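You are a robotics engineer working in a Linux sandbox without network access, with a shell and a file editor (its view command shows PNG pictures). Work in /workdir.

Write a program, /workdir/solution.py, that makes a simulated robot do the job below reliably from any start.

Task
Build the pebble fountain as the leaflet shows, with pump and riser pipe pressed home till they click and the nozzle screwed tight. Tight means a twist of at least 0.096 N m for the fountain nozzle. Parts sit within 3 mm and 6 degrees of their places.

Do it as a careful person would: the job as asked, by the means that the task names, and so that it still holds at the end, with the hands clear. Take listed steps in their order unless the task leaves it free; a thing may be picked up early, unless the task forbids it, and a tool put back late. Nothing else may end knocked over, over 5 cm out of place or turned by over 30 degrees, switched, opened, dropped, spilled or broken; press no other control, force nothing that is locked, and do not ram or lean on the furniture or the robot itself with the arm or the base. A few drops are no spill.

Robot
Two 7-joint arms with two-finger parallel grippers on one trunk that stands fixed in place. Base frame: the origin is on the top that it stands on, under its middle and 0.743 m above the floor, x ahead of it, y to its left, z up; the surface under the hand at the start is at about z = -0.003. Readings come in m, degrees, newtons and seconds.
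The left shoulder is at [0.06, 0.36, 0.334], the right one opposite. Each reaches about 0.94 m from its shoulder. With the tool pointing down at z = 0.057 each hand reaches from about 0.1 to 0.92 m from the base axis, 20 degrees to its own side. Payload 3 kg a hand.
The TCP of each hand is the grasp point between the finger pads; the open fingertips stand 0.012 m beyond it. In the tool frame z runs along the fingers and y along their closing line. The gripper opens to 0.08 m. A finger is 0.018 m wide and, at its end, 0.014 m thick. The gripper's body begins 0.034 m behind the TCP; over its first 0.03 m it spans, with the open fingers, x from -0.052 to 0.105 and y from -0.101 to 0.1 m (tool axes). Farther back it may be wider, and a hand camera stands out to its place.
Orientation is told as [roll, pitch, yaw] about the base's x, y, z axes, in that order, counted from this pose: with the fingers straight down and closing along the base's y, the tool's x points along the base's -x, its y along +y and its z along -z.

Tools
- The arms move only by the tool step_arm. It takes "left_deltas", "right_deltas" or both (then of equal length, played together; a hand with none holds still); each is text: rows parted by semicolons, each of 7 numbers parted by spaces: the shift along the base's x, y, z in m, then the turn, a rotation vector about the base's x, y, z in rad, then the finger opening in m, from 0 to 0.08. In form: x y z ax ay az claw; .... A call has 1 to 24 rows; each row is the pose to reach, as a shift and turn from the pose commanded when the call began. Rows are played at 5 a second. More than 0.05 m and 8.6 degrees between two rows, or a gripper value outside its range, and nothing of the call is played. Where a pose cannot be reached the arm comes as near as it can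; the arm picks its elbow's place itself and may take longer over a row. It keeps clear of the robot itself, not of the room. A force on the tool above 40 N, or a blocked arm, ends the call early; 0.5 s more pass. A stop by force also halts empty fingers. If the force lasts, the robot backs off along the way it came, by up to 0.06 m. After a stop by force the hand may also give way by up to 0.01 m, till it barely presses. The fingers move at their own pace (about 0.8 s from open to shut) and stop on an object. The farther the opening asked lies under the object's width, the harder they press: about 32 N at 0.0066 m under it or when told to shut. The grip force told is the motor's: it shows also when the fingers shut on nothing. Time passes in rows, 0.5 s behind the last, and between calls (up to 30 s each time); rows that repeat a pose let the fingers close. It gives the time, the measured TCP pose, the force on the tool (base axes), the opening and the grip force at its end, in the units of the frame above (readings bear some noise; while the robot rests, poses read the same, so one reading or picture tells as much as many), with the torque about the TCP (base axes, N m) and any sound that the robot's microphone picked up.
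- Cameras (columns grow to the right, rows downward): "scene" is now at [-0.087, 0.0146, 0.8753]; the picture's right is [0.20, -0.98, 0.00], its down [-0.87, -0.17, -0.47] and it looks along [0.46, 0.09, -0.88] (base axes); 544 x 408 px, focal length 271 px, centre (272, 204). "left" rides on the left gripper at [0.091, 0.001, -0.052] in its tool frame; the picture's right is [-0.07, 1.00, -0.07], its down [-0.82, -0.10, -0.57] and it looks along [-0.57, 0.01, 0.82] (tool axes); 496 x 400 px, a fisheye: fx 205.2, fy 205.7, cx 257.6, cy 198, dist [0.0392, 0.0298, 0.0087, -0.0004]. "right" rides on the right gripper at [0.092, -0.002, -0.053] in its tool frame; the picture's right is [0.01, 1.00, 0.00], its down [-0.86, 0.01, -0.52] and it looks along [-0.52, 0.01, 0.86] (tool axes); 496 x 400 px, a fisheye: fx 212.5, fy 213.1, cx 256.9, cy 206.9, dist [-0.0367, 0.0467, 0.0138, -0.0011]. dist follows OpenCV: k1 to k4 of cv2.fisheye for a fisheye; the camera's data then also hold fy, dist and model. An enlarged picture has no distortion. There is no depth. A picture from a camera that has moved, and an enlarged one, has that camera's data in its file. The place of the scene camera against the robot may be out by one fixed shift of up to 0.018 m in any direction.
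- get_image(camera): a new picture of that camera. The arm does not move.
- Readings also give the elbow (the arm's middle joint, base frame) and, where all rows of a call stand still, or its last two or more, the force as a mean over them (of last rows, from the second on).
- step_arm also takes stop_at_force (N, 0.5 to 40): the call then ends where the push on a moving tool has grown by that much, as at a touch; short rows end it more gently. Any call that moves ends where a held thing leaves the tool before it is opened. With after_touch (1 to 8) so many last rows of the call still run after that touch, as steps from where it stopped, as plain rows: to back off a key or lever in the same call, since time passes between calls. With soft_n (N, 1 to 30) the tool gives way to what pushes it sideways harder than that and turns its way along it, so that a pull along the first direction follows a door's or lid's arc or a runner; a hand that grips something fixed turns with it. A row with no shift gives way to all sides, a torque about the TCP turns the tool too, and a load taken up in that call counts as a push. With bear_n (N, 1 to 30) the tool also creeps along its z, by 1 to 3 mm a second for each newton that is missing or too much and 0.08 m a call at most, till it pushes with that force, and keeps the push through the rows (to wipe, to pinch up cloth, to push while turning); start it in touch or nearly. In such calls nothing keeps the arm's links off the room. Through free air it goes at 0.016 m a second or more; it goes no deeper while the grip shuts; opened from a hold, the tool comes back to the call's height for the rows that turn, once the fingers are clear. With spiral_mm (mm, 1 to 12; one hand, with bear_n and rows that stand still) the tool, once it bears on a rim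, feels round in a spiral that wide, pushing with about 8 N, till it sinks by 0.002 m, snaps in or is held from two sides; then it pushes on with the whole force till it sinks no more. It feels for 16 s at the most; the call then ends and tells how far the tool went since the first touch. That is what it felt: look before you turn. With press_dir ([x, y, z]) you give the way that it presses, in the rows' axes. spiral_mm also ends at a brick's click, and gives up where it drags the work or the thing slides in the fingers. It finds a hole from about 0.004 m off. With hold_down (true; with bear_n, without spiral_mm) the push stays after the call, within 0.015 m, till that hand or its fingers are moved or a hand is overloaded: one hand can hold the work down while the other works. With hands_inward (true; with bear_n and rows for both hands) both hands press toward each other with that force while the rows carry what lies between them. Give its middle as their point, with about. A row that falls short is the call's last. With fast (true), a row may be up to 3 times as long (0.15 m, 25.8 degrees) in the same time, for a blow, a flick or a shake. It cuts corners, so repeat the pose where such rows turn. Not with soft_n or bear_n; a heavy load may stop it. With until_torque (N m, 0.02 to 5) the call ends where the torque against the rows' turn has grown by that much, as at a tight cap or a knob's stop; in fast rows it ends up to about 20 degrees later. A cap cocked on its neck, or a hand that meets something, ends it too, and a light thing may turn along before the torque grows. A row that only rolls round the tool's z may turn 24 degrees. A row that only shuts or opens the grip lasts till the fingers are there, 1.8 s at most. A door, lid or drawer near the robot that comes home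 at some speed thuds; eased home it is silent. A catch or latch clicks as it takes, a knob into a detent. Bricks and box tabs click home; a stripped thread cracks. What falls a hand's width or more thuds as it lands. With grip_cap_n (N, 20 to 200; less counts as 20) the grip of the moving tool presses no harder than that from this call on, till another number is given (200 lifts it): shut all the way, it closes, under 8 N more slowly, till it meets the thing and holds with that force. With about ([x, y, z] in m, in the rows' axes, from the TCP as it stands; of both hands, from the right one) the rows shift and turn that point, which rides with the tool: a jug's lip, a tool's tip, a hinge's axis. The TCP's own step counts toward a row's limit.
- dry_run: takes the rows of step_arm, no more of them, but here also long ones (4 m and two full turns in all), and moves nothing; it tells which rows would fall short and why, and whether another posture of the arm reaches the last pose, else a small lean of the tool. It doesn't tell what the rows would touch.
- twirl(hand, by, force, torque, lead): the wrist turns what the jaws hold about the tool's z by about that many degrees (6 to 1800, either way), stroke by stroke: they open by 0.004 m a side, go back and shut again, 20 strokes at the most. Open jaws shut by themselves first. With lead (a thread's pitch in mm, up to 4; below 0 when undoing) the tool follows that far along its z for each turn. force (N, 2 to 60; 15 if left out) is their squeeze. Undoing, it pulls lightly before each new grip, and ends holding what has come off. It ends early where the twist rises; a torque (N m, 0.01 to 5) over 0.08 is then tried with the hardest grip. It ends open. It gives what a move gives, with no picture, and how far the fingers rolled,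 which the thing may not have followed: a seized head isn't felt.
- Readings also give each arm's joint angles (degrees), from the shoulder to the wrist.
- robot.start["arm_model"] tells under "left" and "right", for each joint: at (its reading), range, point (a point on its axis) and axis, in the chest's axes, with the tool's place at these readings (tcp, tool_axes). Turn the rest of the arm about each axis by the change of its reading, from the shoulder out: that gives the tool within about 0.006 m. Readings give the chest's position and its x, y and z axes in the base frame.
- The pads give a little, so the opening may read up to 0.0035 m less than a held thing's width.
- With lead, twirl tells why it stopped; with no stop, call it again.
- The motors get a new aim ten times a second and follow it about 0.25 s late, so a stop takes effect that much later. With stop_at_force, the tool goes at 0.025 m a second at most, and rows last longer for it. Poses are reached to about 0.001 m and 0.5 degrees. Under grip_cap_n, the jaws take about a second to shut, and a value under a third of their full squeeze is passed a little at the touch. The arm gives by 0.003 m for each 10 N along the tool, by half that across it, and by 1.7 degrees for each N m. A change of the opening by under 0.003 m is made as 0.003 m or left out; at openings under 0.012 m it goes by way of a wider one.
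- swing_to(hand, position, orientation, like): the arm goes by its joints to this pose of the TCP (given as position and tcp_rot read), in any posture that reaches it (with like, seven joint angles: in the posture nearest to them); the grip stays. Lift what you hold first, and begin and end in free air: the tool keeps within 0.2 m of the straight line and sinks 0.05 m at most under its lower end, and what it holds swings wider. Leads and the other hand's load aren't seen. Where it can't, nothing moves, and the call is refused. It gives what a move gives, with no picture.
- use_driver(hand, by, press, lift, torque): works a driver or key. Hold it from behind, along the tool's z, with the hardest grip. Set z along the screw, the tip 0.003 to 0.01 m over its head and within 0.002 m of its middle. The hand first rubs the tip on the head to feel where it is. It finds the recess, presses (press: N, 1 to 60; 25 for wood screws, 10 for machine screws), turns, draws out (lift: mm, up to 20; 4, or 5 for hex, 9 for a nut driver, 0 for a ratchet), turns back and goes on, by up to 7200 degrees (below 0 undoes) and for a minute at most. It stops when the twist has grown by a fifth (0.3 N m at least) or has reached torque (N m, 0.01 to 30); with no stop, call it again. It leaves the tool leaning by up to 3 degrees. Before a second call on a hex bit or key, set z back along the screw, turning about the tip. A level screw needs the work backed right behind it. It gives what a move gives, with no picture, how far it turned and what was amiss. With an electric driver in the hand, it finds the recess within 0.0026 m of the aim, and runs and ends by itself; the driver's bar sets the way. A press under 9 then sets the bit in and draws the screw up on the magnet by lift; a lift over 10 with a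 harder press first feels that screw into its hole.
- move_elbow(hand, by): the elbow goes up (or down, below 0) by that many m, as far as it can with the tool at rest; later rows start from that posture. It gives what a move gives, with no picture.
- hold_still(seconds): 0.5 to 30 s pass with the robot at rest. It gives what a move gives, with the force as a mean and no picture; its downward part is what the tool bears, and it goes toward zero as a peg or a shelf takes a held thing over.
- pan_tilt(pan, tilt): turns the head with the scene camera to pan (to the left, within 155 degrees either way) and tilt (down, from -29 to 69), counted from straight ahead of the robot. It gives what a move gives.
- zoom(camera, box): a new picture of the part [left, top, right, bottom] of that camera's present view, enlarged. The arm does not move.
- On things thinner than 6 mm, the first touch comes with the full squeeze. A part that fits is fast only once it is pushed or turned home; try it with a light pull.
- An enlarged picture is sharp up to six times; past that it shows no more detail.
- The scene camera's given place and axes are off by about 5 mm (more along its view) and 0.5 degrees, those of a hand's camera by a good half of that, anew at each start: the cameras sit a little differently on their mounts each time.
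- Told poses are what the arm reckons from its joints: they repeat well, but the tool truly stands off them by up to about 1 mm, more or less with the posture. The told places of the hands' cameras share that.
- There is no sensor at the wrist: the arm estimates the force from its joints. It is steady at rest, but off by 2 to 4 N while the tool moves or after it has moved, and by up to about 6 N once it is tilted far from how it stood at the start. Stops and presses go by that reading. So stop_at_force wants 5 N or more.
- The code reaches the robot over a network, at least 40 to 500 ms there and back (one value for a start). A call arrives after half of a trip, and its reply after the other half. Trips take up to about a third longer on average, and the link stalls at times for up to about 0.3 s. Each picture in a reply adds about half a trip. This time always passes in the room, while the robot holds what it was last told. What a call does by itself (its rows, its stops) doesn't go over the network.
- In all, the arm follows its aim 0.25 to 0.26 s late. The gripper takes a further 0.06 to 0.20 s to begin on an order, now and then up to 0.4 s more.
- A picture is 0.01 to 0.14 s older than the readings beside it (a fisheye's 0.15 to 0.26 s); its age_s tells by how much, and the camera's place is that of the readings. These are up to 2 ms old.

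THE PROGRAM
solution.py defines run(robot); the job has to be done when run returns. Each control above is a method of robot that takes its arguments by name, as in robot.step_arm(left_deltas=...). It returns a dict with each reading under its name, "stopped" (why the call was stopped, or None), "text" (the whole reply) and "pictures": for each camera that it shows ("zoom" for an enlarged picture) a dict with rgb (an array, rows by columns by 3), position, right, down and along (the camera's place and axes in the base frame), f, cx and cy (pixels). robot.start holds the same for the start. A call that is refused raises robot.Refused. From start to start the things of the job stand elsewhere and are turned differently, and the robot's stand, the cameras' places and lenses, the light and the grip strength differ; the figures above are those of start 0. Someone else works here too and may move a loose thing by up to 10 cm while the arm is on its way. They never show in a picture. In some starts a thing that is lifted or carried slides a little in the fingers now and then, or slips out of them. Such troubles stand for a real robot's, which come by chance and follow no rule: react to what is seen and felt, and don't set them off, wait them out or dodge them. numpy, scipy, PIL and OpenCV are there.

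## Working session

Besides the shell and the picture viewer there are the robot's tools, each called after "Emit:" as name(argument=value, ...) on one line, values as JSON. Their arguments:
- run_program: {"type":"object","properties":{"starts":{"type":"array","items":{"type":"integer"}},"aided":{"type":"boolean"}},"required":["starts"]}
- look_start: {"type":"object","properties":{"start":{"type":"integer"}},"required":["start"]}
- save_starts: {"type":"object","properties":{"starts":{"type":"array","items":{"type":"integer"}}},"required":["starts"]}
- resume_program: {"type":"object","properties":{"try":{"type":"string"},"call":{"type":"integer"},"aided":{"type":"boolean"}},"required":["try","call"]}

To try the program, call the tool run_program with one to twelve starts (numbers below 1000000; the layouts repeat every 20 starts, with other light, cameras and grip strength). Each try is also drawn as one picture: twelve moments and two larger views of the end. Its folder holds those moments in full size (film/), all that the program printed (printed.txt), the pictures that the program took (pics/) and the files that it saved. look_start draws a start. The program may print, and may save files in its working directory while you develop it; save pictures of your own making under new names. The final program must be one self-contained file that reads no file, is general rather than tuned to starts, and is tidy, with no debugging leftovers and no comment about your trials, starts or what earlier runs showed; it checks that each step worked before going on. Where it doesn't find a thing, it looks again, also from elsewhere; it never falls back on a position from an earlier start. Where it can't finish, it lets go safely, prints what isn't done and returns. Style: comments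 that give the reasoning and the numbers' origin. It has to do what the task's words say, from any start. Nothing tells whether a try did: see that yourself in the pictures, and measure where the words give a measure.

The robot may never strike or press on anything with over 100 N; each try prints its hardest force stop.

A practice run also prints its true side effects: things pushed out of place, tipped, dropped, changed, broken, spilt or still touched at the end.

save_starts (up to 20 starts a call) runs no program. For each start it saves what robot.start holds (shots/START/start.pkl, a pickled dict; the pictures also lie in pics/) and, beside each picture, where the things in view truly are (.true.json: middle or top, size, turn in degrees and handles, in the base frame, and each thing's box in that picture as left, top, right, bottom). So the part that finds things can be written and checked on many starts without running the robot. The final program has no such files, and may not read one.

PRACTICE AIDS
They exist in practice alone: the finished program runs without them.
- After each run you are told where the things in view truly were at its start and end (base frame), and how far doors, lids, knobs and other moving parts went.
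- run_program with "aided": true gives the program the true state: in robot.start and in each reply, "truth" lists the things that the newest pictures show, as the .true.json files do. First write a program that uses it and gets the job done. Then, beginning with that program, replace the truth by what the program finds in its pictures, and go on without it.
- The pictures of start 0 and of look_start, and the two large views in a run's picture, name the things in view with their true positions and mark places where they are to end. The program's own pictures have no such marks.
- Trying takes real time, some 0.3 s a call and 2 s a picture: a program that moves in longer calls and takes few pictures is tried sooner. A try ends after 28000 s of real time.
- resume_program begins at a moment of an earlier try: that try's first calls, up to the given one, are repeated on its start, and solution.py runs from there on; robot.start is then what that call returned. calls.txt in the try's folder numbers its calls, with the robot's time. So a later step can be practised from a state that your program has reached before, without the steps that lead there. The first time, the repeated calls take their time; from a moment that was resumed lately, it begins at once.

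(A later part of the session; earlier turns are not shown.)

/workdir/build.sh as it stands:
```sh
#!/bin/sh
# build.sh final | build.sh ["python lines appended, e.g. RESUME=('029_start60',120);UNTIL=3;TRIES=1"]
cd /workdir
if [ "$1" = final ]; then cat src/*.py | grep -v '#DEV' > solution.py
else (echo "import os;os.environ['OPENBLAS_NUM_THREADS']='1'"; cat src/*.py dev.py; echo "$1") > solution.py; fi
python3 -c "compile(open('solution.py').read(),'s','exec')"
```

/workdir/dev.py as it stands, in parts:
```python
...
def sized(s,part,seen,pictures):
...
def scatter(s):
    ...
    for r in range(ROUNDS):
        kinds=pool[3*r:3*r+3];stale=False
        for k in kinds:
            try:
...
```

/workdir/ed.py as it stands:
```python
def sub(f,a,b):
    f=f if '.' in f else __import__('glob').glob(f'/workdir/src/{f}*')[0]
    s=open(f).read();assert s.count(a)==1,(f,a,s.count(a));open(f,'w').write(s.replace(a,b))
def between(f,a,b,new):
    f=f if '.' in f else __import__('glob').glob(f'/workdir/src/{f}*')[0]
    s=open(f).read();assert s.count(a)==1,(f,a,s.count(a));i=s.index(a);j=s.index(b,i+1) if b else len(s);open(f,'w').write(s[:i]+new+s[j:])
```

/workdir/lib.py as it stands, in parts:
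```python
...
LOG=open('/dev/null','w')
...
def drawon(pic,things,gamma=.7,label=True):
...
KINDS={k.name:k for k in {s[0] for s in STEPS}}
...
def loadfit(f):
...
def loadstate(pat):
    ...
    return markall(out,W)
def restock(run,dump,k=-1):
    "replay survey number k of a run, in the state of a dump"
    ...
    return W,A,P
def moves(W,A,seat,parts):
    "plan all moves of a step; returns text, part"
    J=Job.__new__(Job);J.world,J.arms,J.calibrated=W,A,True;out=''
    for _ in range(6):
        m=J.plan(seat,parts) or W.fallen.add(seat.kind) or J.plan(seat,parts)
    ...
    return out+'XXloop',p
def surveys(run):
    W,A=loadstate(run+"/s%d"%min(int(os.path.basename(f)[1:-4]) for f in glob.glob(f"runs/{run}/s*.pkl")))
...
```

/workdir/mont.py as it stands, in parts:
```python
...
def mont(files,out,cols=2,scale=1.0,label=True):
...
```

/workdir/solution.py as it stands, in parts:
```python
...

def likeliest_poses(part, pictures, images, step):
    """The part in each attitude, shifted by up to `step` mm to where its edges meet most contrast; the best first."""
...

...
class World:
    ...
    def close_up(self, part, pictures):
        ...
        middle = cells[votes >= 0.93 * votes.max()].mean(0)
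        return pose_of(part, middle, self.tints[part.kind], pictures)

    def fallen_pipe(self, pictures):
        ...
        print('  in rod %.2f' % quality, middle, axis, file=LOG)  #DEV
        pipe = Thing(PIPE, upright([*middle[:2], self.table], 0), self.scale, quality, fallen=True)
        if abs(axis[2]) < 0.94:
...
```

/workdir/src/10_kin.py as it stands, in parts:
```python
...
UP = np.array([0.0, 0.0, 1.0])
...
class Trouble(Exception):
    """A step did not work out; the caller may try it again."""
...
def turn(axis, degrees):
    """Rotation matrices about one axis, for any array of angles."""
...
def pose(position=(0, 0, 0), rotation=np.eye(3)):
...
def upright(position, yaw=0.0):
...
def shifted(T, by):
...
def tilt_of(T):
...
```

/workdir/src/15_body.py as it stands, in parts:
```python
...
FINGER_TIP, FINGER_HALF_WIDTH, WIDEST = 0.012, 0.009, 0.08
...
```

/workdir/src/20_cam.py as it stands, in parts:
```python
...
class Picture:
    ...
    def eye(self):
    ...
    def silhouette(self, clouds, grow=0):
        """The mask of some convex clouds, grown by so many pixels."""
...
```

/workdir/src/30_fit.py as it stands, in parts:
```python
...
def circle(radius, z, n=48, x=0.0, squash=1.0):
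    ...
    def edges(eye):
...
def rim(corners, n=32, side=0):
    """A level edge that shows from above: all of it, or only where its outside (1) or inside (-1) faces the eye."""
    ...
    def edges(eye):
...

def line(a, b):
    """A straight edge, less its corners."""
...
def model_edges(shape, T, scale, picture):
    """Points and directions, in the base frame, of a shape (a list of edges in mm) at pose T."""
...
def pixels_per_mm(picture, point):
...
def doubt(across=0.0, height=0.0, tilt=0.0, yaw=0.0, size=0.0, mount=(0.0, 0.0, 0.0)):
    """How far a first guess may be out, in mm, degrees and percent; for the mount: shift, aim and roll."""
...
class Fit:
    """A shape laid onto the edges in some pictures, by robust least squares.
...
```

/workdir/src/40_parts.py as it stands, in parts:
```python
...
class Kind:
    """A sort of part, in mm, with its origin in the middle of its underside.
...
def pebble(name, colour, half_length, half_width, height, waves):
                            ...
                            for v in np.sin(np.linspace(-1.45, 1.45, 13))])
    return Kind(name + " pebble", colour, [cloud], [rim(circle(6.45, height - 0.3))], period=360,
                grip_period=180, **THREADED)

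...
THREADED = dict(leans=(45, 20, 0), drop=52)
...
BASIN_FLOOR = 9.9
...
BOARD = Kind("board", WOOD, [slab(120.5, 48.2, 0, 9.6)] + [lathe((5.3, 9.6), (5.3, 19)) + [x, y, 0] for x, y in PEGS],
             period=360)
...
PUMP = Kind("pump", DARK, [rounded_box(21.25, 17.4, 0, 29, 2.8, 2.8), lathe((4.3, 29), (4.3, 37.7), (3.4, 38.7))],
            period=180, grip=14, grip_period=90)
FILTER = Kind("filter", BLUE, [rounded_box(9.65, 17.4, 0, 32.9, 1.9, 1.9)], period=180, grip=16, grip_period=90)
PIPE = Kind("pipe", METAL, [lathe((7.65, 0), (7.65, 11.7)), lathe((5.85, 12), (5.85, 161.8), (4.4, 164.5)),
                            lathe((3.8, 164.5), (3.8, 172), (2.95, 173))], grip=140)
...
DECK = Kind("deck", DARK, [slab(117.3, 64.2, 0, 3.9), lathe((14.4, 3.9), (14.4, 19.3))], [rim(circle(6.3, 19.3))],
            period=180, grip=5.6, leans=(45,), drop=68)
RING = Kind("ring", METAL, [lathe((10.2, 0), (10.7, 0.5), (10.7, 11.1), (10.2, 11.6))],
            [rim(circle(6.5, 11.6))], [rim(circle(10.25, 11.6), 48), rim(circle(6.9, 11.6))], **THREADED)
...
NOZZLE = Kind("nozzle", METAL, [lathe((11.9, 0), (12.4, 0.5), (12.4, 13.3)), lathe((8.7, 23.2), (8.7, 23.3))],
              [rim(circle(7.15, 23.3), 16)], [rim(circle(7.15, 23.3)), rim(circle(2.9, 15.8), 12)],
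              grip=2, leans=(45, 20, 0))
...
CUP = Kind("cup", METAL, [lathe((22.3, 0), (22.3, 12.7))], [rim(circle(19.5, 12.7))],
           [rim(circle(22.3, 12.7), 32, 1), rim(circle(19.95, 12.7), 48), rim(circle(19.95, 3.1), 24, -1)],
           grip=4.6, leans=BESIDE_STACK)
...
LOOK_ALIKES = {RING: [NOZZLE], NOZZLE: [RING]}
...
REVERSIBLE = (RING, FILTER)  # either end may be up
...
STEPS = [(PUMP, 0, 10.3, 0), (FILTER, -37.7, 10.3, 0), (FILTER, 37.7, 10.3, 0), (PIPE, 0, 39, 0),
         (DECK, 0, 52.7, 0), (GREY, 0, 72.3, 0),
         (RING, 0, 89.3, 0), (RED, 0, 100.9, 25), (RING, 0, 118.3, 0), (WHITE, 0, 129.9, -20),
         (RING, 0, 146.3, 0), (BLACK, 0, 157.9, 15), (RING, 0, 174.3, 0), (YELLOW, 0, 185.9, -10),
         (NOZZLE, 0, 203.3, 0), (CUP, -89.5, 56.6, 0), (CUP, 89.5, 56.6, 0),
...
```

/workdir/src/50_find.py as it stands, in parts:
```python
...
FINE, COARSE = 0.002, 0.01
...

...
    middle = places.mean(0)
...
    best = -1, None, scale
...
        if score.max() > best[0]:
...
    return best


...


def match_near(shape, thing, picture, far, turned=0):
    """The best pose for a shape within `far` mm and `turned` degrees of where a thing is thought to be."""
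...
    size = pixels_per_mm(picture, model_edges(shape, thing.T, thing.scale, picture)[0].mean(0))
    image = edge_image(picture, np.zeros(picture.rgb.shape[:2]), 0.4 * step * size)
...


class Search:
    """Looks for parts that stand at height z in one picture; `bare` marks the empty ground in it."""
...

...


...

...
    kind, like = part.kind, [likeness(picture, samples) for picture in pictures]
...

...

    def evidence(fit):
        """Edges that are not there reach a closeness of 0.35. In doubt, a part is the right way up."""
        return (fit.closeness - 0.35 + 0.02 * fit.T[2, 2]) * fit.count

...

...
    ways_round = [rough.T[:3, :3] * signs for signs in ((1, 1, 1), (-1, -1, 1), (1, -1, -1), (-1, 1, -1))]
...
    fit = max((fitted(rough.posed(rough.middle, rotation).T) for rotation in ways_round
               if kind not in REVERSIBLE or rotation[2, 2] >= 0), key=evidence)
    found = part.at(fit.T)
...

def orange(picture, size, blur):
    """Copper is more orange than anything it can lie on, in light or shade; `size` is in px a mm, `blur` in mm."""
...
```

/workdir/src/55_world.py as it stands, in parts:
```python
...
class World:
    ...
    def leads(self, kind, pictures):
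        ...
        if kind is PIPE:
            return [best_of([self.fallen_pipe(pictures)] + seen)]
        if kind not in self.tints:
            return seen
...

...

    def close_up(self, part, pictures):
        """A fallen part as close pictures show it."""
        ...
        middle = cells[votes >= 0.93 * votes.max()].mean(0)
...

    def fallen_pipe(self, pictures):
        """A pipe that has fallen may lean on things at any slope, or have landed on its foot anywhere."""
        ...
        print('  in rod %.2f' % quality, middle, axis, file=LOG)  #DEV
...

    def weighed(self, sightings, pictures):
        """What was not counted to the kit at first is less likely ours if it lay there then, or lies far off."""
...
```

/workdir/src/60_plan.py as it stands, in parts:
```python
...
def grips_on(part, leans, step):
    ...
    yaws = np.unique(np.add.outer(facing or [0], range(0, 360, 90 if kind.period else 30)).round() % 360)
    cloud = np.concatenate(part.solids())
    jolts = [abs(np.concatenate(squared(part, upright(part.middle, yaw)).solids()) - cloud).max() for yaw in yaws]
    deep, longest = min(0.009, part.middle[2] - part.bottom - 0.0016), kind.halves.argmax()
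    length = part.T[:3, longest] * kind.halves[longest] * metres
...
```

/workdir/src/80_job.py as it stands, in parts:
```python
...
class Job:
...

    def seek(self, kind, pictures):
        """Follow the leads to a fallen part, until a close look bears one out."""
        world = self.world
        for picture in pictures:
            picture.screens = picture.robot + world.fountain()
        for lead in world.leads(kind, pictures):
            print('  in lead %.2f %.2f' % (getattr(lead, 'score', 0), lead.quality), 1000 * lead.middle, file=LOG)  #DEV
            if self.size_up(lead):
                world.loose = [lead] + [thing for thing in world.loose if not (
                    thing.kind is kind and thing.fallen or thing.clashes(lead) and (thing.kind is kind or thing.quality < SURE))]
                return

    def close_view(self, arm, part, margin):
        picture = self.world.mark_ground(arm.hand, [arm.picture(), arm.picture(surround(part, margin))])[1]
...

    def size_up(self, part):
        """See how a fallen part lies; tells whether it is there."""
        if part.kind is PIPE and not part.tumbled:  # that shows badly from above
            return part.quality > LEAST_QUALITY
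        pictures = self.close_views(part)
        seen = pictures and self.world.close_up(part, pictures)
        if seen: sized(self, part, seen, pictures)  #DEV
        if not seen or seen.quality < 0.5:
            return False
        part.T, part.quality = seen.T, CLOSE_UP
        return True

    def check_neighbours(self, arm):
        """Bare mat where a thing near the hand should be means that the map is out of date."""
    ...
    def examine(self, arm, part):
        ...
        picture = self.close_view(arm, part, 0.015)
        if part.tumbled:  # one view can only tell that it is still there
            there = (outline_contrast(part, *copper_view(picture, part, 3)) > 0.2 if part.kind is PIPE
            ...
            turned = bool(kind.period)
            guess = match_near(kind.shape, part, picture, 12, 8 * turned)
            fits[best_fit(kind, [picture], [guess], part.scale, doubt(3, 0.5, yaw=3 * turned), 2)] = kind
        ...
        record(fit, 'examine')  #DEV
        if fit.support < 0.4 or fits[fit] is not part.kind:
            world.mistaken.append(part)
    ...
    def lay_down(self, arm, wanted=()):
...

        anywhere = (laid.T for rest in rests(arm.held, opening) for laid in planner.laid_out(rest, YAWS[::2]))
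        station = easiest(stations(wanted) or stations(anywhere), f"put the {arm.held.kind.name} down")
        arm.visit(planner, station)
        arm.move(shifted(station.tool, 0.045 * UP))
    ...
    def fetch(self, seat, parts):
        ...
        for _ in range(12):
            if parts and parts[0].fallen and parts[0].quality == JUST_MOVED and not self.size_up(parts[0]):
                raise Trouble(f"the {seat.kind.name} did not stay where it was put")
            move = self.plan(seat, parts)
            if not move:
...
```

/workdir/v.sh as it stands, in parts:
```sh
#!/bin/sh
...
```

View /workdir/tmp/a.png

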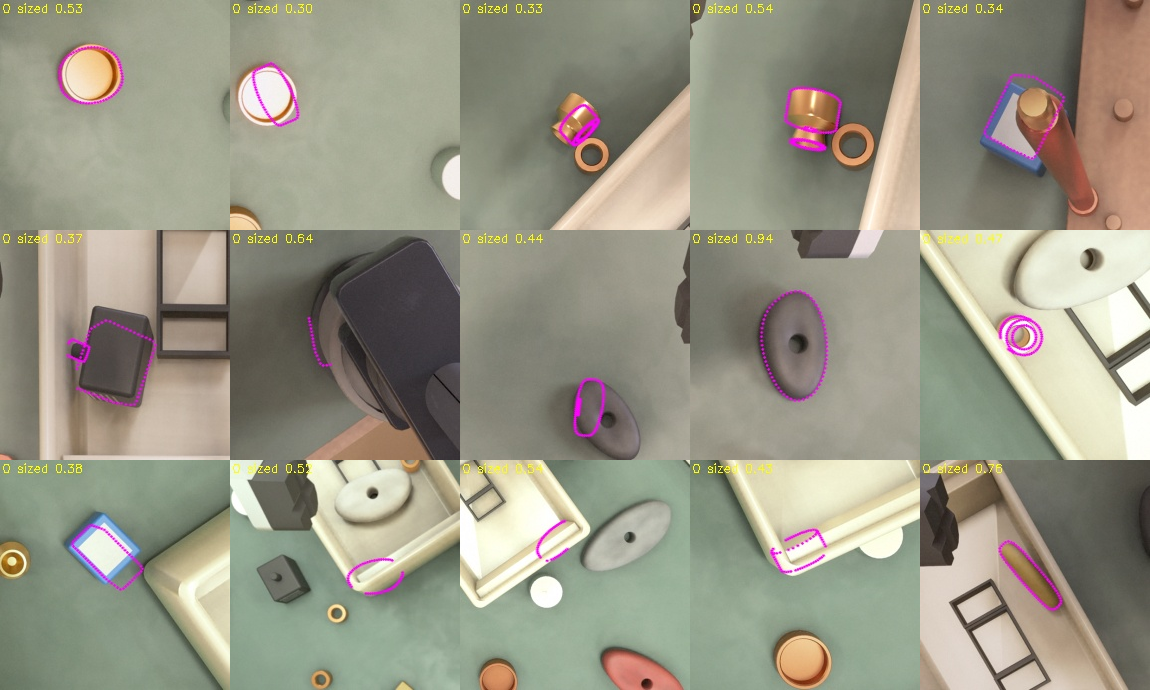

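```bash
cd /workdir
cat > tmp/e.py <<'EOF'
exec(open('ed.py').read())
between('50',"def best_match(","class Search:",'''def best_match(shape, scale, places, yaws, step, picture, image, rotation=np.eye(3)):
    """The place and further turn at which a shape's edges meet the most contrast; places are `step` mm apart."""
    middle = places.mean(0)
    apart = 0.8 * step * pixels_per_mm(picture, model_edges(shape, pose(middle, rotation), scale, picture)[0].mean(0))
    best = -1, None, scale
    for turned in (turn(UP, yaw) @ rotation for yaw in yaws):
        score = edge_scores(shape, pose(middle, turned), scale, places - middle, apart, picture, image)
        if score.max() > best[0]:
            best = score.max(), pose(places[score.argmax()], turned), scale
    return best


def level_shifts(far, count):
    steps = np.linspace(-far, far, count) / 1000
    return np.stack(np.meshgrid(steps, steps, [0]), -1).reshape(-1, 3)


def match_near(shape, thing, picture, far, turned=0):
    """The best pose for a shape within `far` mm and `turned` degrees of where a thing is thought to be."""
    places, step, yaws = thing.place + level_shifts(far, 21), far / 10, np.arange(-turned, turned + 1, 2)
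    size = pixels_per_mm(picture, model_edges(shape, thing.T, thing.scale, picture)[0].mean(0))
    image = edge_image(picture, np.zeros(picture.rgb.shape[:2]), 0.4 * step * size)
    return best_match(shape, thing.scale, places, yaws, step, picture, image, thing.T[:3, :3])[1]


''')
between('50',"def likeliest_poses(","def orange(",'''def at_rest(part, level):
    """The part on each of its faces at some level, in turns of 12 degrees."""
    faces = [between(up, UP) for up in np.eye(3)[not part.kind.period:]]
    rests = [part.resting(turn(UP, yaw) @ face) for face in faces
             for yaw in range(0, 360, 12 if part.kind.period or face[2, 2] < 0.5 else 360)]
    return [shifted(rest.T, [*part.middle[:2], level]) for rest in rests]


def pose_of(part, middle, levels, samples, pictures):
    """A part as close pictures show it, known by `samples` of its tints.

    Mostly it rests on one of the levels, near where it was thought to be; else it is propped up about `middle`."""
    kind, like = part.kind, [likeness(picture, samples) for picture in pictures]
    step, views = max(2.0, kind.radius / 12), []
    for picture, mask in zip(pictures, like):
        apart = 0.8 * step * pixels_per_mm(picture, part.middle)
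        views.append((apart, picture, edge_image(picture, (mask + ~picture.bare) / 2, apart / 2)))

    def fitted(T, tilt=8):
        return Fit(kind.shape, pictures, T, part.scale, doubt(3, 3, tilt, 8), step)

    def evidence(fit):
        """Edges that are not there reach a closeness of 0.35. In doubt, a part is the right way up."""
        return (fit.closeness - 0.35 + 0.02 * fit.T[2, 2]) * fit.count

    def likeliest(guesses, shifts, count):
        scores = np.array([sum(edge_scores(kind.rough, T, part.scale, shifts, *view) for view in views) for T in guesses])
        ranked = np.argsort(-scores.max(1))[:count]
        return max((fitted(shifted(guesses[k], shifts[scores[k].argmax()])) for k in ranked), key=evidence)

    fits = [likeliest(at_rest(part, level), level_shifts(14 * step, 29), 5) for level in levels] + [fitted(part.T)]
    nudges = np.array(list(product((-1, 0, 1), repeat=3))) * step / 1000
    for about in (middle, part.at(max(fits, key=evidence).T).middle):
        fits.append(likeliest([part.posed(about, rotation).T for rotation in attitudes(kind)], nudges, 8))
    rough = part.at(max(fits, key=evidence).T)
    ways_round = [rough.T[:3, :3] * signs for signs in ((1, 1, 1), (-1, -1, 1), (1, -1, -1), (-1, 1, -1))]
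    ways = [fitted(rough.posed(rough.middle, rotation).T) for rotation in ways_round  #DEV
            if kind not in REVERSIBLE or rotation[2, 2] >= 0]  #DEV
    fit = max((fitted(rough.posed(rough.middle, rotation).T) for rotation in ways_round
               if kind not in REVERSIBLE or rotation[2, 2] >= 0), key=evidence)
    found = part.at(fit.T)
    level = fitted(found.posed(found.middle, between(fit.T[:3, 2], UP) @ fit.T[:3, :3]).T, 0)
    if tilt_of(fit.T) < 20 and level.closeness > fit.closeness - 0.08:  # two more freedoms alone gain up to that
        fit, found = level, part.at(level.T)
    coloured = np.mean([mask[picture.silhouette(found.solids())].mean() for picture, mask in zip(pictures, like)])
    found.quality = fit.support * min(1.0, coloured / 0.3) * min(1.0, fit.seen / 0.7)
    found.fit, found.coloured, found.fits, found.ways = fit, coloured, fits, ways  #DEV
    return found


''')
sub('55',"        return pose_of(part, middle, self.tints[part.kind], pictures)\n","""        return pose_of(part, middle, self.levels_near(part.middle), self.tints[part.kind], pictures)
""")
sub('55',"    def close_up(self",'''    def levels_near(self, point, margin=0.03):
        """The heights of the surfaces on which something could rest about there, the highest last."""
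        tops = [level_of(self.basin, BASIN_FLOOR)] + [level_of(thing) for thing in self.things()
                                                      if thing.kind in (BOARD, DECK)]
        return [self.table] + sorted(top[0, 2] for top in tops if cv2.pointPolygonTest(
            np.float32(1000 * top[:, :2]), tuple(1000 * point[:2]), True) > -1000 * margin)

    def close_up(self''')
between('55',"        pipe = Thing(PIPE, upright([*middle[:2], self.table]","    def weighed(",'''        foot = [*middle[:2], self.levels_near(middle, 0)[-1]]
        pipe = Thing(PIPE, upright(foot), self.scale, quality, fallen=True)
        return pipe.posed(middle, between(UP, axis)) if abs(axis[2]) < 0.94 else pipe

''')
EOF
./py tmp/e.py; cat > t14.py <<'EOF'
exec(open('t13.py').read())
sel=sys.argv[2:]
for f,there in sizedcases(sys.argv[1]):
    tag=f[14:18]+f[22:25]
    if sel and not (tag in sel or sel==['T'] and there or sel==['F'] and not there): continue
    D,P,W,part=loadsized(f);tr=D['truth'];t=time.time()
    if part.kind is PIPE: continue
    try: s=W.close_up(part,P)
    except Exception as e: print(tag,repr(e)[:60]);continue
    F=s.fit;ok=there and np.linalg.norm(tr['centre']-s.middle)<.006 and min(abs(tilt_of(s.T)-x) for x in [tr['tilt']]+[180-tr['tilt']]*(s.kind in REVERSIBLE))<6
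    print(tag,part.kind.name[:5],'ok' if ok else 'BAD%d'%tr['tilt'] if there else '-','q%.2f s%.2f c%.2f seen%.1f col%.1f t%.0f'%(s.quality,F.support,F.closeness,F.seen,s.coloured,tilt_of(s.T)),'' if ok else (1000*s.middle).round().astype(int),' '.join('%.0f'%(100*x.closeness) for x in s.fits),'|',' '.join('%.0f'%(100*x.closeness) for x in s.ways),'%.0fs'%(time.time()-t),flush=True)
    cv2.imwrite('tmp/z%s.jpg'%tag.replace('/','_'),cv2.resize(drawon(P[-1],[s],label=False),(260,260),interpolation=cv2.INTER_AREA))
EOF
(timeout 560 ./py t14.py '057*16[01]' T > tmp/o1 &  timeout 560 ./py t14.py '057*16[23]' T > tmp/o2; wait); cat tmp/o1 tmp/o2
```

```text
160/015 ring ok q0.67 s0.67 c0.41 seen1.0 col0.7 t91  44 47 16 42 46 | 40 41 2s
160/017 black ok q0.73 s0.73 c0.51 seen1.0 col0.6 t2  51 11 28 29 | 51 27 37 37 3s
160/023 ring ok q0.62 s0.62 c0.42 seen1.0 col0.7 t90  41 49 49 50 | 42 41 1s
160/026 ring ok q0.70 s0.70 c0.37 seen1.0 col0.5 t0  42 16 54 54 | 42 42 1s
160/031 yello ok q0.67 s0.67 c0.38 seen1.0 col0.7 t0  44 44 29 29 | 44 29 46 23 3s
160/041 black ok q0.76 s0.76 c0.46 seen1.0 col0.7 t0  50 50 30 30 | 50 28 35 40 3s
160/066 cup ok q0.71 s0.71 c0.47 seen1.0 col0.4 t176  26 47 48 49 | 47 47 26 26 1s
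160/069 cup ok q0.81 s0.81 c0.49 seen1.0 col0.5 t0  54 7 36 62 | 54 54 62 62 1s
160/072 cup BAD0 q0.29 s0.29 c0.19 seen1.0 col0.4 t119 [ 375 -151   17] 12 3 17 15 | 17 19 13 12 1s
160/074 grey  BAD180 q0.59 s0.59 c0.40 seen1.0 col0.7 t0 [153 123   5] 43 13 42 43 | 43 42 46 27 3s
161/018 filte ok q0.70 s0.70 c0.56 seen1.0 col0.5 t90  56 56 49 56 56 | 56 56 3s
161/027 filte ok q0.82 s0.82 c0.66 seen1.0 col0.6 t90  66 66 66 51 67 | 66 66 3s
161/030 filte ok q0.83 s0.83 c0.63 seen1.0 col0.7 t0  62 62 62 62 | 62 62 2s
161/042 ring ok q0.87 s0.87 c0.65 seen0.9 col0.6 t0  65 13 22 59 | 66 65 1s
161/044 black ok q0.85 s0.85 c0.61 seen1.0 col0.7 t150  43 16 43 43 | 43 39 61 25 3s
162/020 filte ok q0.88 s0.88 c0.51 seen1.0 col0.4 t89  51 11 27 50 | 51 50 2s
162/064 filte ok q0.86 s0.86 c0.64 seen1.0 col0.7 t89  64 64 64 64 | 64 64 2s
162/099 tea l ok q0.71 s0.71 c0.43 seen1.0 col0.5 t0  24 29 43 43 43 | 43 44 46 46 2s
162/100 grey  ok q0.55 s0.55 c0.40 seen1.0 col0.7 t0  41 5 41 41 | 41 35 29 29 4s
162/101 black ok q0.83 s0.83 c0.53 seen1.0 col0.7 t179  37 12 35 35 | 37 35 30 53 3s
162/105 grey  ok q0.64 s0.64 c0.41 seen1.0 col0.6 t0  42 42 43 42 | 42 37 26 32 3s
162/110 black BAD86 q0.97 s0.97 c0.68 seen1.0 col0.7 t173 [ 287 -436    0] 37 4 22 38 | 37 33 68 29 3s
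162/115 black ok q0.69 s0.69 c0.46 seen1.0 col0.6 t90  41 10 46 42 | 46 37 41 39 3s
162/118 black ok q0.74 s0.74 c0.48 seen1.0 col0.7 t0  51 7 30 31 | 51 28 32 40 3s
163/016 ring ok q0.91 s0.91 c0.65 seen0.8 col0.3 t0  29 65 32 18 65 | 65 65 2s
163/019 filte ok q0.82 s0.82 c0.60 seen1.0 col0.4 t88  60 28 20 60 | 60 60 2s
163/092 tea l ok q0.67 s0.67 c0.34 seen0.8 col0.4 t0  41 28 41 40 42 | 40 39 43 44 2s
163/100 black ok q0.83 s0.83 c0.65 seen1.0 col0.8 t179  38 65 38 38 | 65 25 38 31 3s
163/103 black ok q0.65 s0.65 c0.37 seen0.9 col0.8 t88  38 15 38 38 | 37 31 35 35 3s
163/106 black ok q0.83 s0.83 c0.50 seen1.0 col0.8 t0  50 12 50 50 | 50 31 35 46 3s
163/108 black ok q0.78 s0.78 c0.40 seen1.0 col0.8 t0  43 43 44 44 | 43 25 37 40 3s
```

```bash
cd /workdir && ls runs/057_start162/f*examine*.pkl | head -0; grep "tea light sup" runs/057_start162/log.txt | grep -E "take|hold" | head -3 | cut -c1-60; cat > tmp/x.py <<'EOF'
exec(open('t13.py').read())
ims=[]
for r in ('057_start162','055_start144'):
  for l in [l for l in open(f'runs/{r}/log.txt') if 'tea light sup' in l and ('take' in l or 'examine' in l)][-2:]:
    D,P=loadfit(f'runs/{r}/f{l.split()[1]}.pkl');ims.append(cv2.resize(P[0].rgb[:,:,::-1],(280,260)))
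D,P,W,part=loadsized('runs/057_start160/f00_072_sized.pkl');print(part.middle)
ims+=[cv2.resize(drawon(p,[part],1),(280,260)) for p in P]
mont(ims,'tmp/a.png',4)
EOF
./py tmp/x.py
```

```text
[ 0.41 -0.18  0.02]
```

View /workdir/tmp/a.png

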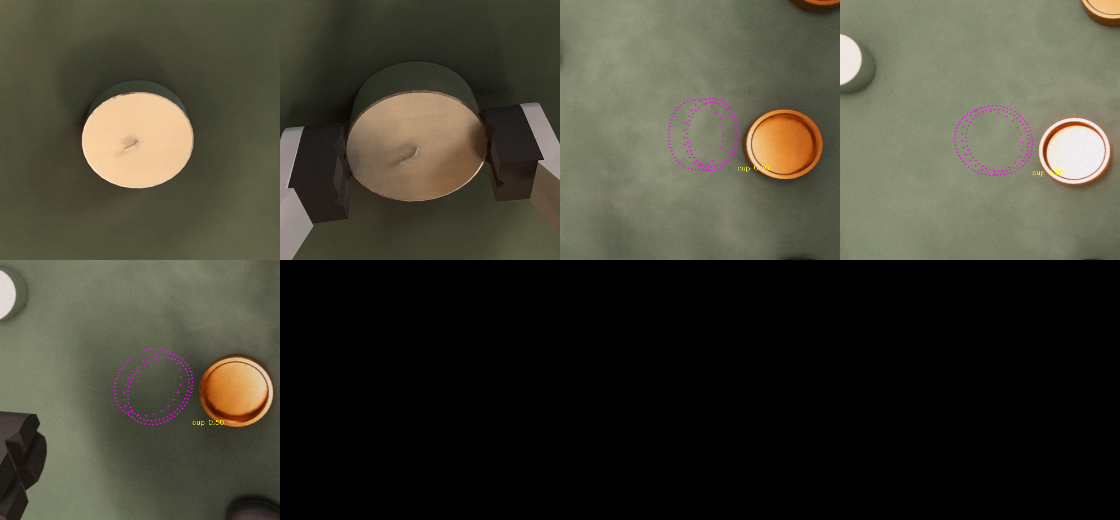

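```bash
cd /workdir && cat > tmp/e.py <<'EOF'
exec(open('ed.py').read())
sub('30','def line(a, b):','''def upended(edges, height):
    """The same edges at the other end of a thing of that height."""
    def mirrored(eye):
        points, directions = edges(eye * [1, 1, -1] + height * UP)
        return points * [1, 1, -1] + height * UP, directions
    return mirrored


def line(a, b):''')
sub('40','''    return Kind(name + " pebble", colour, [cloud], [rim(circle(6.45, height - 0.3))], period=360,
                grip_period=180, **THREADED)''','''    hole = rim(circle(6.45, height - 0.3))
    return Kind(name + " pebble", colour, [cloud], [hole, upended(hole, height)], period=360, grip_period=180,
                **THREADED)''')
between('50',"    def fitted(T, tilt=8):","    def likeliest(",'''    def fitted(T, tilt=8, some=pictures):
        return Fit(kind.shape, some, T, part.scale, doubt(3, 3, tilt, 8), step)

    def evidence(fit):
        """Edges that are not there reach a closeness of 0.25."""
        return (fit.closeness - 0.25) * fit.count

    def merit(T):
        """Taken one by one, the pictures tell finer differences. In doubt, a part is the right way up."""
        return sum(evidence(fitted(T, 1, [picture])) + 2 * T[2, 2] for picture in pictures)

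''')
between('50',"    ways_round = [rough","    found = part.at(fit.T)",'''    ways_round = [rough.posed(rough.middle, rough.T[:3, :3] * signs).T
                  for signs in ((1, 1, 1), (-1, -1, 1), (1, -1, -1), (-1, 1, -1))]
    ways = [(merit(T), T[2, 2]) for T in ways_round]  #DEV
    fit = fitted(max((T for T in ways_round if kind not in REVERSIBLE or T[2, 2] >= 0), key=merit))
''')
sub('t14.py',"' '.join('%.0f'%(100*x.closeness) for x in s.fits),'|',' '.join('%.0f'%(100*x.closeness) for x in s.ways)","' '.join('%.0f%s'%(x,'^' if z>.5 else 'v' if z<-.5 else '') for x,z in s.ways)")
EOF
./py tmp/e.py; (timeout 560 ./py t14.py '057*16[01]' > tmp/o1 &  timeout 560 ./py t14.py '057*16[23]' > tmp/o2; wait); cat tmp/o1 tmp/o2 | grep -v " q0.[012]" | sed 's/ [0-9]*s$//; s/  */ /g'
```

```text
160/015 ring ok q0.67 s0.67 c0.41 seen1.0 col0.7 t91 70 70 47 56
160/016 yello - q0.62 s0.62 c0.38 seen1.0 col0.8 t0 [487 -35 4] 124^ 22^ 44v 12v
160/017 black ok q0.73 s0.73 c0.51 seen1.0 col0.6 t2 100^ 20^ 17v 34v
160/023 ring ok q0.62 s0.62 c0.42 seen1.0 col0.7 t90 107 107 60 60
160/026 ring ok q0.70 s0.70 c0.37 seen1.0 col0.5 t0 103^ 102^ 64v 64v
160/031 yello ok q0.66 s0.66 c0.38 seen1.0 col0.7 t0 145^ 37^ 64v 18v
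160/041 black ok q0.76 s0.76 c0.46 seen1.0 col0.7 t0 111^ 31^ 29v 47v
160/051 white - q0.36 s0.47 c0.33 seen1.0 col0.2 t0 [153 123 5] 38^ 35^ 33v 27v
160/052 cup - q0.34 s0.38 c0.30 seen0.6 col0.3 t3 [38 59 5] 17v 18v 32^ 30^
160/053 grey - q0.71 s0.71 c0.54 seen1.0 col0.7 t180 [153 123 4] 75^ 66^ 44v 95v
160/058 white - q0.45 s0.45 c0.31 seen1.0 col0.3 t0 [153 123 6] 47^ 45^ 34v 29v
160/066 cup ok q0.71 s0.71 c0.47 seen1.0 col0.4 t176 78v 76v 64^ 65^
160/069 cup ok q0.82 s0.82 c0.50 seen1.0 col0.5 t0 200^ 199^ 102v 102v
160/074 grey ok q0.77 s0.77 c0.52 seen1.0 col0.7 t180 81^ 67^ 110v 63v
161/016 yello - q0.82 s0.82 c0.57 seen1.0 col0.7 t16 [413 206 19] 167^ 53^ 75v 42v
161/017 pump - q0.94 s0.94 c0.62 seen1.0 col0.8 t0 [117 138 13] 190^ 191^ 100v 100v
161/018 filte ok q0.70 s0.70 c0.56 seen1.0 col0.5 t90 112 112 112 112
161/021 yello - q0.64 s0.64 c0.41 seen1.0 col0.5 t0 [507 -3 5] 137^ 44^ 69v 30v
161/027 filte ok q0.81 s0.81 c0.66 seen1.0 col0.6 t90 117 118 118 117
161/030 filte ok q0.83 s0.83 c0.63 seen1.0 col0.7 t0 130^ 130^ 118v 118v
161/042 ring ok q0.87 s0.87 c0.65 seen0.9 col0.6 t0 171^ 171^ 54v 55v
161/044 black ok q0.89 s0.89 c0.55 seen1.0 col0.7 t152 73^ 73^ 100v 49v
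161/045 nozzl - q0.54 s0.54 c0.34 seen1.0 col0.7 t90 [492 154 10] 71 76 19 17
162/019 yello - q0.76 s0.76 c0.44 seen0.9 col0.7 t88 [315 -41 23] 61 66 56 70
162/020 filte ok q0.86 s0.86 c0.50 seen1.0 col0.4 t89 108 108 108 109
162/022 pump - q0.60 s0.60 c0.37 seen1.0 col0.5 t90 [409 46 20] 123 123 82 83
162/064 filte ok q0.86 s0.86 c0.64 seen1.0 col0.7 t89 131 130 131 131
162/099 tea l ok q0.72 s0.72 c0.43 seen1.0 col0.5 t0 137^ 135^ 95v 96v
162/100 grey ok q0.55 s0.55 c0.40 seen1.0 col0.7 t0 108^ 63^ 51v 49v
162/101 black ok q0.78 s0.78 c0.47 seen1.0 col0.7 t179 68^ 43^ 21v 107v
162/105 grey ok q0.64 s0.64 c0.41 seen1.0 col0.6 t0 97^ 65^ 57v 44v
162/110 black BAD86 q0.85 s0.85 c0.55 seen1.0 col0.7 t178 [ 287 -436 0] 46^ 64^ 109v 20v
162/112 black - q0.80 s0.80 c0.45 seen1.0 col0.6 t179 [ 287 -436 -1] 40^ 55^ 107v 10v
162/115 black ok q0.59 s0.59 c0.38 seen1.0 col0.6 t90 60 50 55 58
162/118 black ok q0.74 s0.74 c0.48 seen1.0 col0.7 t0 116^ 36^ 32v 54v
163/016 ring ok q0.91 s0.91 c0.65 seen0.8 col0.3 t0 148^ 146^ 38v 37v
163/017 white - q0.31 s0.31 c0.21 seen1.0 col0.3 t30 [ 75 795 14] -7^ -5^ -18v -16v
163/019 filte ok q0.82 s0.82 c0.60 seen1.0 col0.4 t88 111 110 110 110
163/025 white - q0.45 s0.45 c0.30 seen0.9 col0.4 t93 [433 -80 54] 32 10 27 32
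163/031 white - q0.57 s0.57 c0.38 seen0.8 col0.5 t84 [426 -79 29] 23 27 27 24
163/035 white - q0.52 s0.53 c0.25 seen0.7 col0.3 t87 [ 332 -288 22] 24 21 18 28
163/041 white - q0.45 s0.45 c0.27 seen0.8 col0.4 t91 [ 449 -314 29] 30 29 28 31
163/066 yello - q0.68 s0.68 c0.43 seen1.0 col0.7 t179 [301 -30 3] 78^ 37^ 129v 26v
163/070 black - q0.82 s0.82 c0.51 seen1.0 col0.8 t179 [ 615 -426 6] 53^ 48^ 20v 106v
163/075 yello - q0.83 s0.83 c0.52 seen1.0 col0.7 t179 [352 89 2] 144v 30v 86^ 41^
163/081 yello - q0.61 s0.61 c0.41 seen1.0 col0.7 t91 [678 6 17] 72 38 63 40
163/088 tea l - q0.40 s0.52 c0.34 seen0.6 col0.3 t82 [ 438 -349 30] 12 8 12 13
163/089 tea l - q0.35 s0.43 c0.32 seen0.6 col0.4 t103 [ 333 -339 13] 14 13 11 11
163/092 tea l ok q0.68 s0.68 c0.34 seen0.8 col0.4 t0 111^ 112^ 81v 80v
163/100 black ok q0.80 s0.80 c0.51 seen1.0 col0.8 t179 111v 28v 54^ 59^
163/103 black ok q0.56 s0.56 c0.31 seen0.9 col0.8 t89 55 60 50 44
163/106 black ok q0.83 s0.83 c0.50 seen1.0 col0.8 t0 125^ 29^ 42v 57v
163/108 black ok q0.78 s0.78 c0.40 seen1.0 col0.8 t0 114^ 16^ 34v 40v
```

```bash
cd /workdir && cat > tmp/e.py <<'EOF'
exec(open('ed.py').read())
between('50',"    def merit(T):","    def likeliest(",'''    def singly(T):
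        """Taken one by one, the pictures tell finer differences."""
        return [fitted(T, 1, [picture]) for picture in pictures]

''')
between('50',"    ways = [(merit","def orange(",'''    fit = fitted(max((T for T in ways_round if kind not in REVERSIBLE or T[2, 2] >= 0),
                     key=lambda T: sum(map(evidence, singly(T))) + 5 * T[2, 2]))  # in doubt, the right way up
    found = part.at(fit.T)
    level = fitted(found.posed(found.middle, between(fit.T[:3, 2], UP) @ fit.T[:3, :3]).T, 0)
    if tilt_of(fit.T) < 20 and level.closeness > fit.closeness - 0.08:  # two more freedoms alone gain up to that
        found.T = level.T
        fit = level  #DEV
    coloured = np.mean([mask[picture.silhouette(found.solids())].mean() for picture, mask in zip(pictures, like)])
    found.quality = np.mean([fit.closeness * min(1, fit.seen / 0.6) for fit in singly(found.T)]) * min(1, coloured / 0.3)
    found.fit, found.coloured, found.ways = fit, coloured, singly(found.T)  #DEV
    return found


''')
sub('t14.py',"' '.join('%.0f%s'%(x,'^' if z>.5 else 'v' if z<-.5 else '') for x,z in s.ways)","'S%.2f'%np.mean([x.support for x in s.ways])")
EOF
./py tmp/e.py; (timeout 560 ./py t14.py '057*16[01]' > tmp/o1 &  timeout 560 ./py t14.py '057*16[23]' > tmp/o2; wait); cat tmp/o1 tmp/o2 | grep -v " q0.[012]" | sed 's/ [0-9]*s$//; s/  */ /g; s/\[.*\]//; s/tea l/tea/; s/ seen.*col/ col/' | sort -k4,4 | awk '{printf "%s %s %s %s %s %s %s | ", $1,$2,$3,$4,$5,$7,$NF} NR%2==0{print ""}' | head -22
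```

```text
163/025 white - q0.32 s0.45 col0.4 S0.48 | 163/031 white - q0.33 s0.57 col0.5 S0.68 | 
163/035 white - q0.34 s0.53 col0.3 S0.51 | 163/041 white - q0.34 s0.45 col0.4 S0.55 | 
163/088 tea - q0.35 s0.52 col0.3 S0.51 | 163/089 tea - q0.35 s0.43 col0.4 S0.53 | 
160/058 white - q0.40 s0.45 col0.3 S0.51 | 161/045 nozzl - q0.45 s0.54 col0.7 S0.67 | 
162/115 black ok q0.46 s0.59 col0.6 S0.76 | 163/103 black ok q0.46 s0.56 col0.8 S0.74 | 
162/019 yello - q0.49 s0.76 col0.7 S0.81 | 163/081 yello - q0.50 s0.61 col0.7 S0.76 | 
160/015 ring ok q0.54 s0.67 col0.7 S0.71 | 160/026 ring ok q0.54 s0.70 col0.5 S0.74 | 
162/105 grey ok q0.57 s0.64 col0.6 S0.79 | 160/017 black ok q0.58 s0.73 col0.6 S0.81 | 
163/070 black - q0.60 s0.82 col0.8 S0.83 | 160/023 ring ok q0.61 s0.62 col0.7 S0.75 | 
161/044 black ok q0.61 s0.89 col0.7 S0.90 | 162/100 grey ok q0.61 s0.55 col0.7 S0.80 | 
160/041 black ok q0.62 s0.76 col0.7 S0.83 | 163/108 black ok q0.62 s0.78 col0.8 S0.83 | 
162/112 black - q0.63 s0.80 col0.6 S0.87 | 162/110 black BAD86 q0.64 s0.85 col0.7 S0.84 | 
162/101 black ok q0.65 s0.78 col0.7 S0.85 | 162/118 black ok q0.65 s0.74 col0.7 S0.85 | 
160/016 yello - q0.66 s0.62 col0.8 S0.86 | 163/100 black ok q0.66 s0.80 col0.8 S0.84 | 
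160/074 grey ok q0.67 s0.77 col0.7 S0.89 | 160/053 grey - q0.68 s0.71 col0.7 S0.91 | 
160/066 cup ok q0.68 s0.71 col0.4 S0.90 | 163/106 black ok q0.68 s0.83 col0.8 S0.88 | 
161/021 yello - q0.70 s0.64 col0.5 S0.97 | 162/022 pump - q0.70 s0.60 col0.5 S0.84 | 
163/016 ring ok q0.71 s0.91 col0.3 S0.89 | 160/069 cup ok q0.72 s0.82 col0.5 S0.88 | 
163/066 yello - q0.73 s0.68 col0.7 S0.94 | 160/031 yello ok q0.76 s0.66 col0.7 S0.95 | 
163/075 yello - q0.77 s0.83 col0.7 S0.97 | 161/042 ring ok q0.78 s0.87 col0.6 S0.87 | 
161/016 yello - q0.81 s0.82 col0.7 S1.00 | 162/020 filte ok q0.81 s0.86 col0.4 S0.89 | 
162/099 tea ok q0.81 s0.72 col0.5 S0.94 | 163/092 tea ok q0.82 s0.68 col0.4 S0.95 | 
```

```bash
cd /workdir && cat > tmp/e.py <<'EOF'
exec(open('ed.py').read())
sub('50',"""    found.fit, found.coloured, found.ways = fit, coloured, singly(found.T)  #DEV
    return found
""","""    found.fit, found.coloured, found.ways = fit, coloured, singly(found.T)  #DEV
    afloat = min(found.bottom - np.array(levels), key=abs)
    found.T[2, 3] -= afloat * (afloat < 0.004)
    return found
""")
between('80',"    def seek(self","    def close_view(",'''    def seek(self, kind, pictures):
        """Follow the leads to a fallen part, until a close look leaves no doubt."""
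        world, found = self.world, []
        for picture in pictures:
            picture.screens = picture.robot + world.fountain()
        for lead in world.leads(kind, pictures):
            if all(part.quality < 0.5 for part in found):
                print('  in lead %.2f %.2f' % (getattr(lead, 'score', 0), lead.quality), 1000 * lead.middle, file=LOG)  #DEV
                found += self.size_up(lead)
        if found:
            world.recover(best_of(found))

''')
between('80',"    def size_up(self","    def check_neighbours(",'''    def size_up(self, part):
        """Yields a fallen part as it is seen to lie, if it is there. Other things reach a quality of 0.35."""
        if part.kind is PIPE and not part.tumbled:  # that shows badly from above
            yield part
            return
        pictures = self.close_views(part)
        seen = pictures and self.world.close_up(part, pictures)
        if seen: sized(self, part, seen, pictures)  #DEV
        if seen and seen.quality > 0.38:
            yield seen

''')
sub('80',"""            if parts and parts[0].fallen and parts[0].quality == JUST_MOVED and not self.size_up(parts[0]):
                raise Trouble(f"the {seat.kind.name} did not stay where it was put")
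""","""            if parts and parts[0].fallen and parts[0].quality == JUST_MOVED:
                parts = [self.world.recover(part) for part in self.size_up(parts[0])]
                if not parts:
                    raise Trouble(f"the {seat.kind.name} did not stay where it was put")
""")
sub('55',"    def fallen_pipe(",'''    def recover(self, part):
        """Take a fallen part into the stock, in place of what it had been taken for."""
        def ousted(thing):
            if thing.kind is part.kind:
                return thing.fallen or thing.clashes(part)
            return thing.quality < SURE and thing.clashes(part)

        self.loose = [thing for thing in self.loose if not ousted(thing)] + [part]
        part.quality = CLOSE_UP
        return part

    def fallen_pipe(''')
sub('55',"""            return [best_of([self.fallen_pipe(pictures)] + seen)]
""","""            return share_out([self.fallen_pipe(pictures)] + seen, [PIPE], self.mistaken)
""")
between('80',"        if part.tumbled:  # one view can only","            guess = match_near(kind.shape, part, picture, 12",'''        if part.kind is PIPE and part.tumbled:  # one view can only tell that it is still there
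            if outline_contrast(part, *copper_view(picture, part, 3)) < 0.2:
                raise Trouble("the pipe is no longer where it was")
            return
        for kind in [part.kind] + LOOK_ALIKES.get(part.kind, []) * (not part.tumbled):
            turned = bool(kind.period) or part.tumbled
''')
sub('80',"        if fit.support < 0.4 or fits[fit] is not part.kind:","        if fit.support < 0.4 - 0.1 * part.tumbled or fits[fit] is not part.kind:")
sub('80',"""        anywhere = (laid.T for rest in rests(arm.held, opening) for laid in planner.laid_out(rest, YAWS[::2]))
        station = easiest(stations(wanted) or stations(anywhere), f"put the {arm.held.kind.name} down")
""","""        anywhere = ((laid.T for laid in planner.laid_out(rest, YAWS[::2])) for rest in rests(arm.held, opening))
        choice = next(filter(None, map(stations, [wanted, *anywhere])), [])
        station = easiest(choice, f"put the {arm.held.kind.name} down")
""")
between('lib.py',"def restock(","def surveys(",'''def moves(W,A,seat,parts):
    J=Job.__new__(Job);J.world,J.arms,J.calibrated=W,A,True;t=time.time();m=J.plan(seat,parts)
    return m and '%s %s lean %.0f cost %.0f %.0fs'%('fit' if m.goal is seat else 'drag' if m.dragged else 'stage' if m.goal else 'right',m.take.arm.hand,180-tilt_of(m.take.tool),m.cost,time.time()-t)
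''')
EOF
./py tmp/e.py; grep -E "^== step" runs/057_start16[01]/log.txt | grep black | cut -c14-70; ./v.sh 057 4 161/044 160/017 162/022 161/018
```

```text
t160/log.txt:== step 0 black pebble call 489 cpu 168
t160/log.txt:== step 0 black pebble call 549 cpu 220
t160/log.txt:== step 0 black pebble call 632 cpu 277
t161/log.txt:== step 0 black pebble call 986 cpu 379
t161/log.txt:== step 0 black pebble call 1064 cpu 448
t161/log.txt:== step 0 black pebble call 1147 cpu 500
```

View /workdir/tmp/a.png

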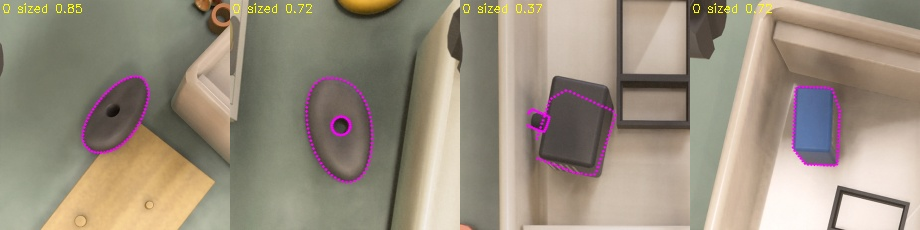

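```bash
cd /workdir && cat > t15.py <<'EOF'
exec(open('lib.py').read())
ims=[]
for a in sys.argv[1:]:
    st,name=a.split(':');W,A=loadstate(st);k=[v for n,v in KINDS.items() if n.startswith(name)][0]
    part=max((t for t in W.loose if t.kind is k),key=lambda t:(t.fallen,t.quality));seat=W.seated(next(s for s in STEPS[W.done:] if s[0] is k))
    pl=Planner(W,A,part);G=list(grips_on(part,ANY_LEAN,15));n=0
    for g,sp,pr in G:
        o=opening_for(part,g);n+=o<=WIDEST and pl.lift_needed(g,o)<=sp
    print(a,'tilt %.0f'%tilt_of(part.T),part.middle,'grips',len(G),'free',n,'takes',len(list(pl.takes(part,ANY_LEAN))),moves(W,A,seat,[part]))
    h=cv2.applyColorMap(np.uint8(255*np.clip((pl.heights-W.table)/.35,0,1)**.5),cv2.COLORMAP_TURBO)
    for p in np.concatenate(part.solids()): c=np.rint((p[:2]-MAP_FROM)/FINE).astype(int);h[c[0],c[1]]=255
    c=(part.middle[:2]-MAP_FROM)/FINE;ims.append(cv2.resize(cv2.getRectSubPix(h,(200,200),(c[1],c[0]))[::-1,::-1],(330,330)))
mont(ims,'tmp/a.png',len(ims))
EOF
timeout 500 ./py t15.py '057*161/s986:black' '057*160/s489:black'
```

```text
057*161/s986:black tilt 151 [0.5  0.3  0.01] grips 72 free 0 takes 0 None
057*160/s489:black tilt 0 [0.52 0.07 0.  ] grips 120 free 0 takes 0 None
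```

View /workdir/tmp/a.png

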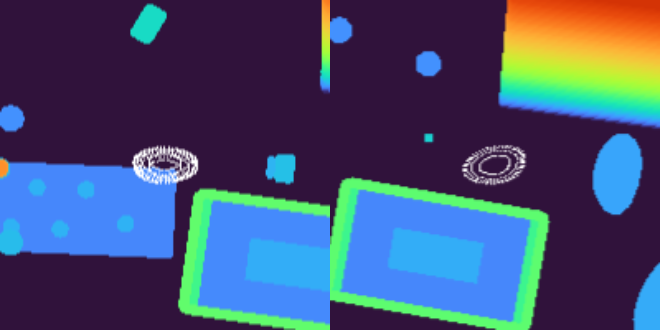

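```bash
cd /workdir && cat > tmp/e.py <<'EOF'
exec(open('ed.py').read())
sub('60',"""    cloud = np.concatenate(part.solids())
    jolts""","""    cloud = np.concatenate(part.solids())
    yaws = [yaw for yaw in yaws if np.ptp(cloud @ turn(UP, yaw)[:, 1]) < WIDEST - 2 * PLAY]
    jolts""")
sub('dev.py',"""        kinds=pool[3*r:3*r+3];stale=False
""","""        A=[k for k in pool if k in(RING,NOZZLE,CUP)];B=[k for k in pool if k not in A]
        kinds=[PUMP,FILTER] if W.done==0 else [FILTER] if W.done<3 else [A[r%len(A)],B[r%len(B)]];stale=False
""")
EOF
./py tmp/e.py; timeout 500 ./py t15.py '057*161/s986:black'; ./build.sh "UNTIL=[0,5,7,9];ROUNDS=3;MAXT=70"; ./py -c "
exec(open('lib.py').read())
"
```

```text
057*161/s986:black tilt 151 [0.5  0.3  0.01] grips 216 free 75 takes 72 right left lean 20 cost 33 4s
```

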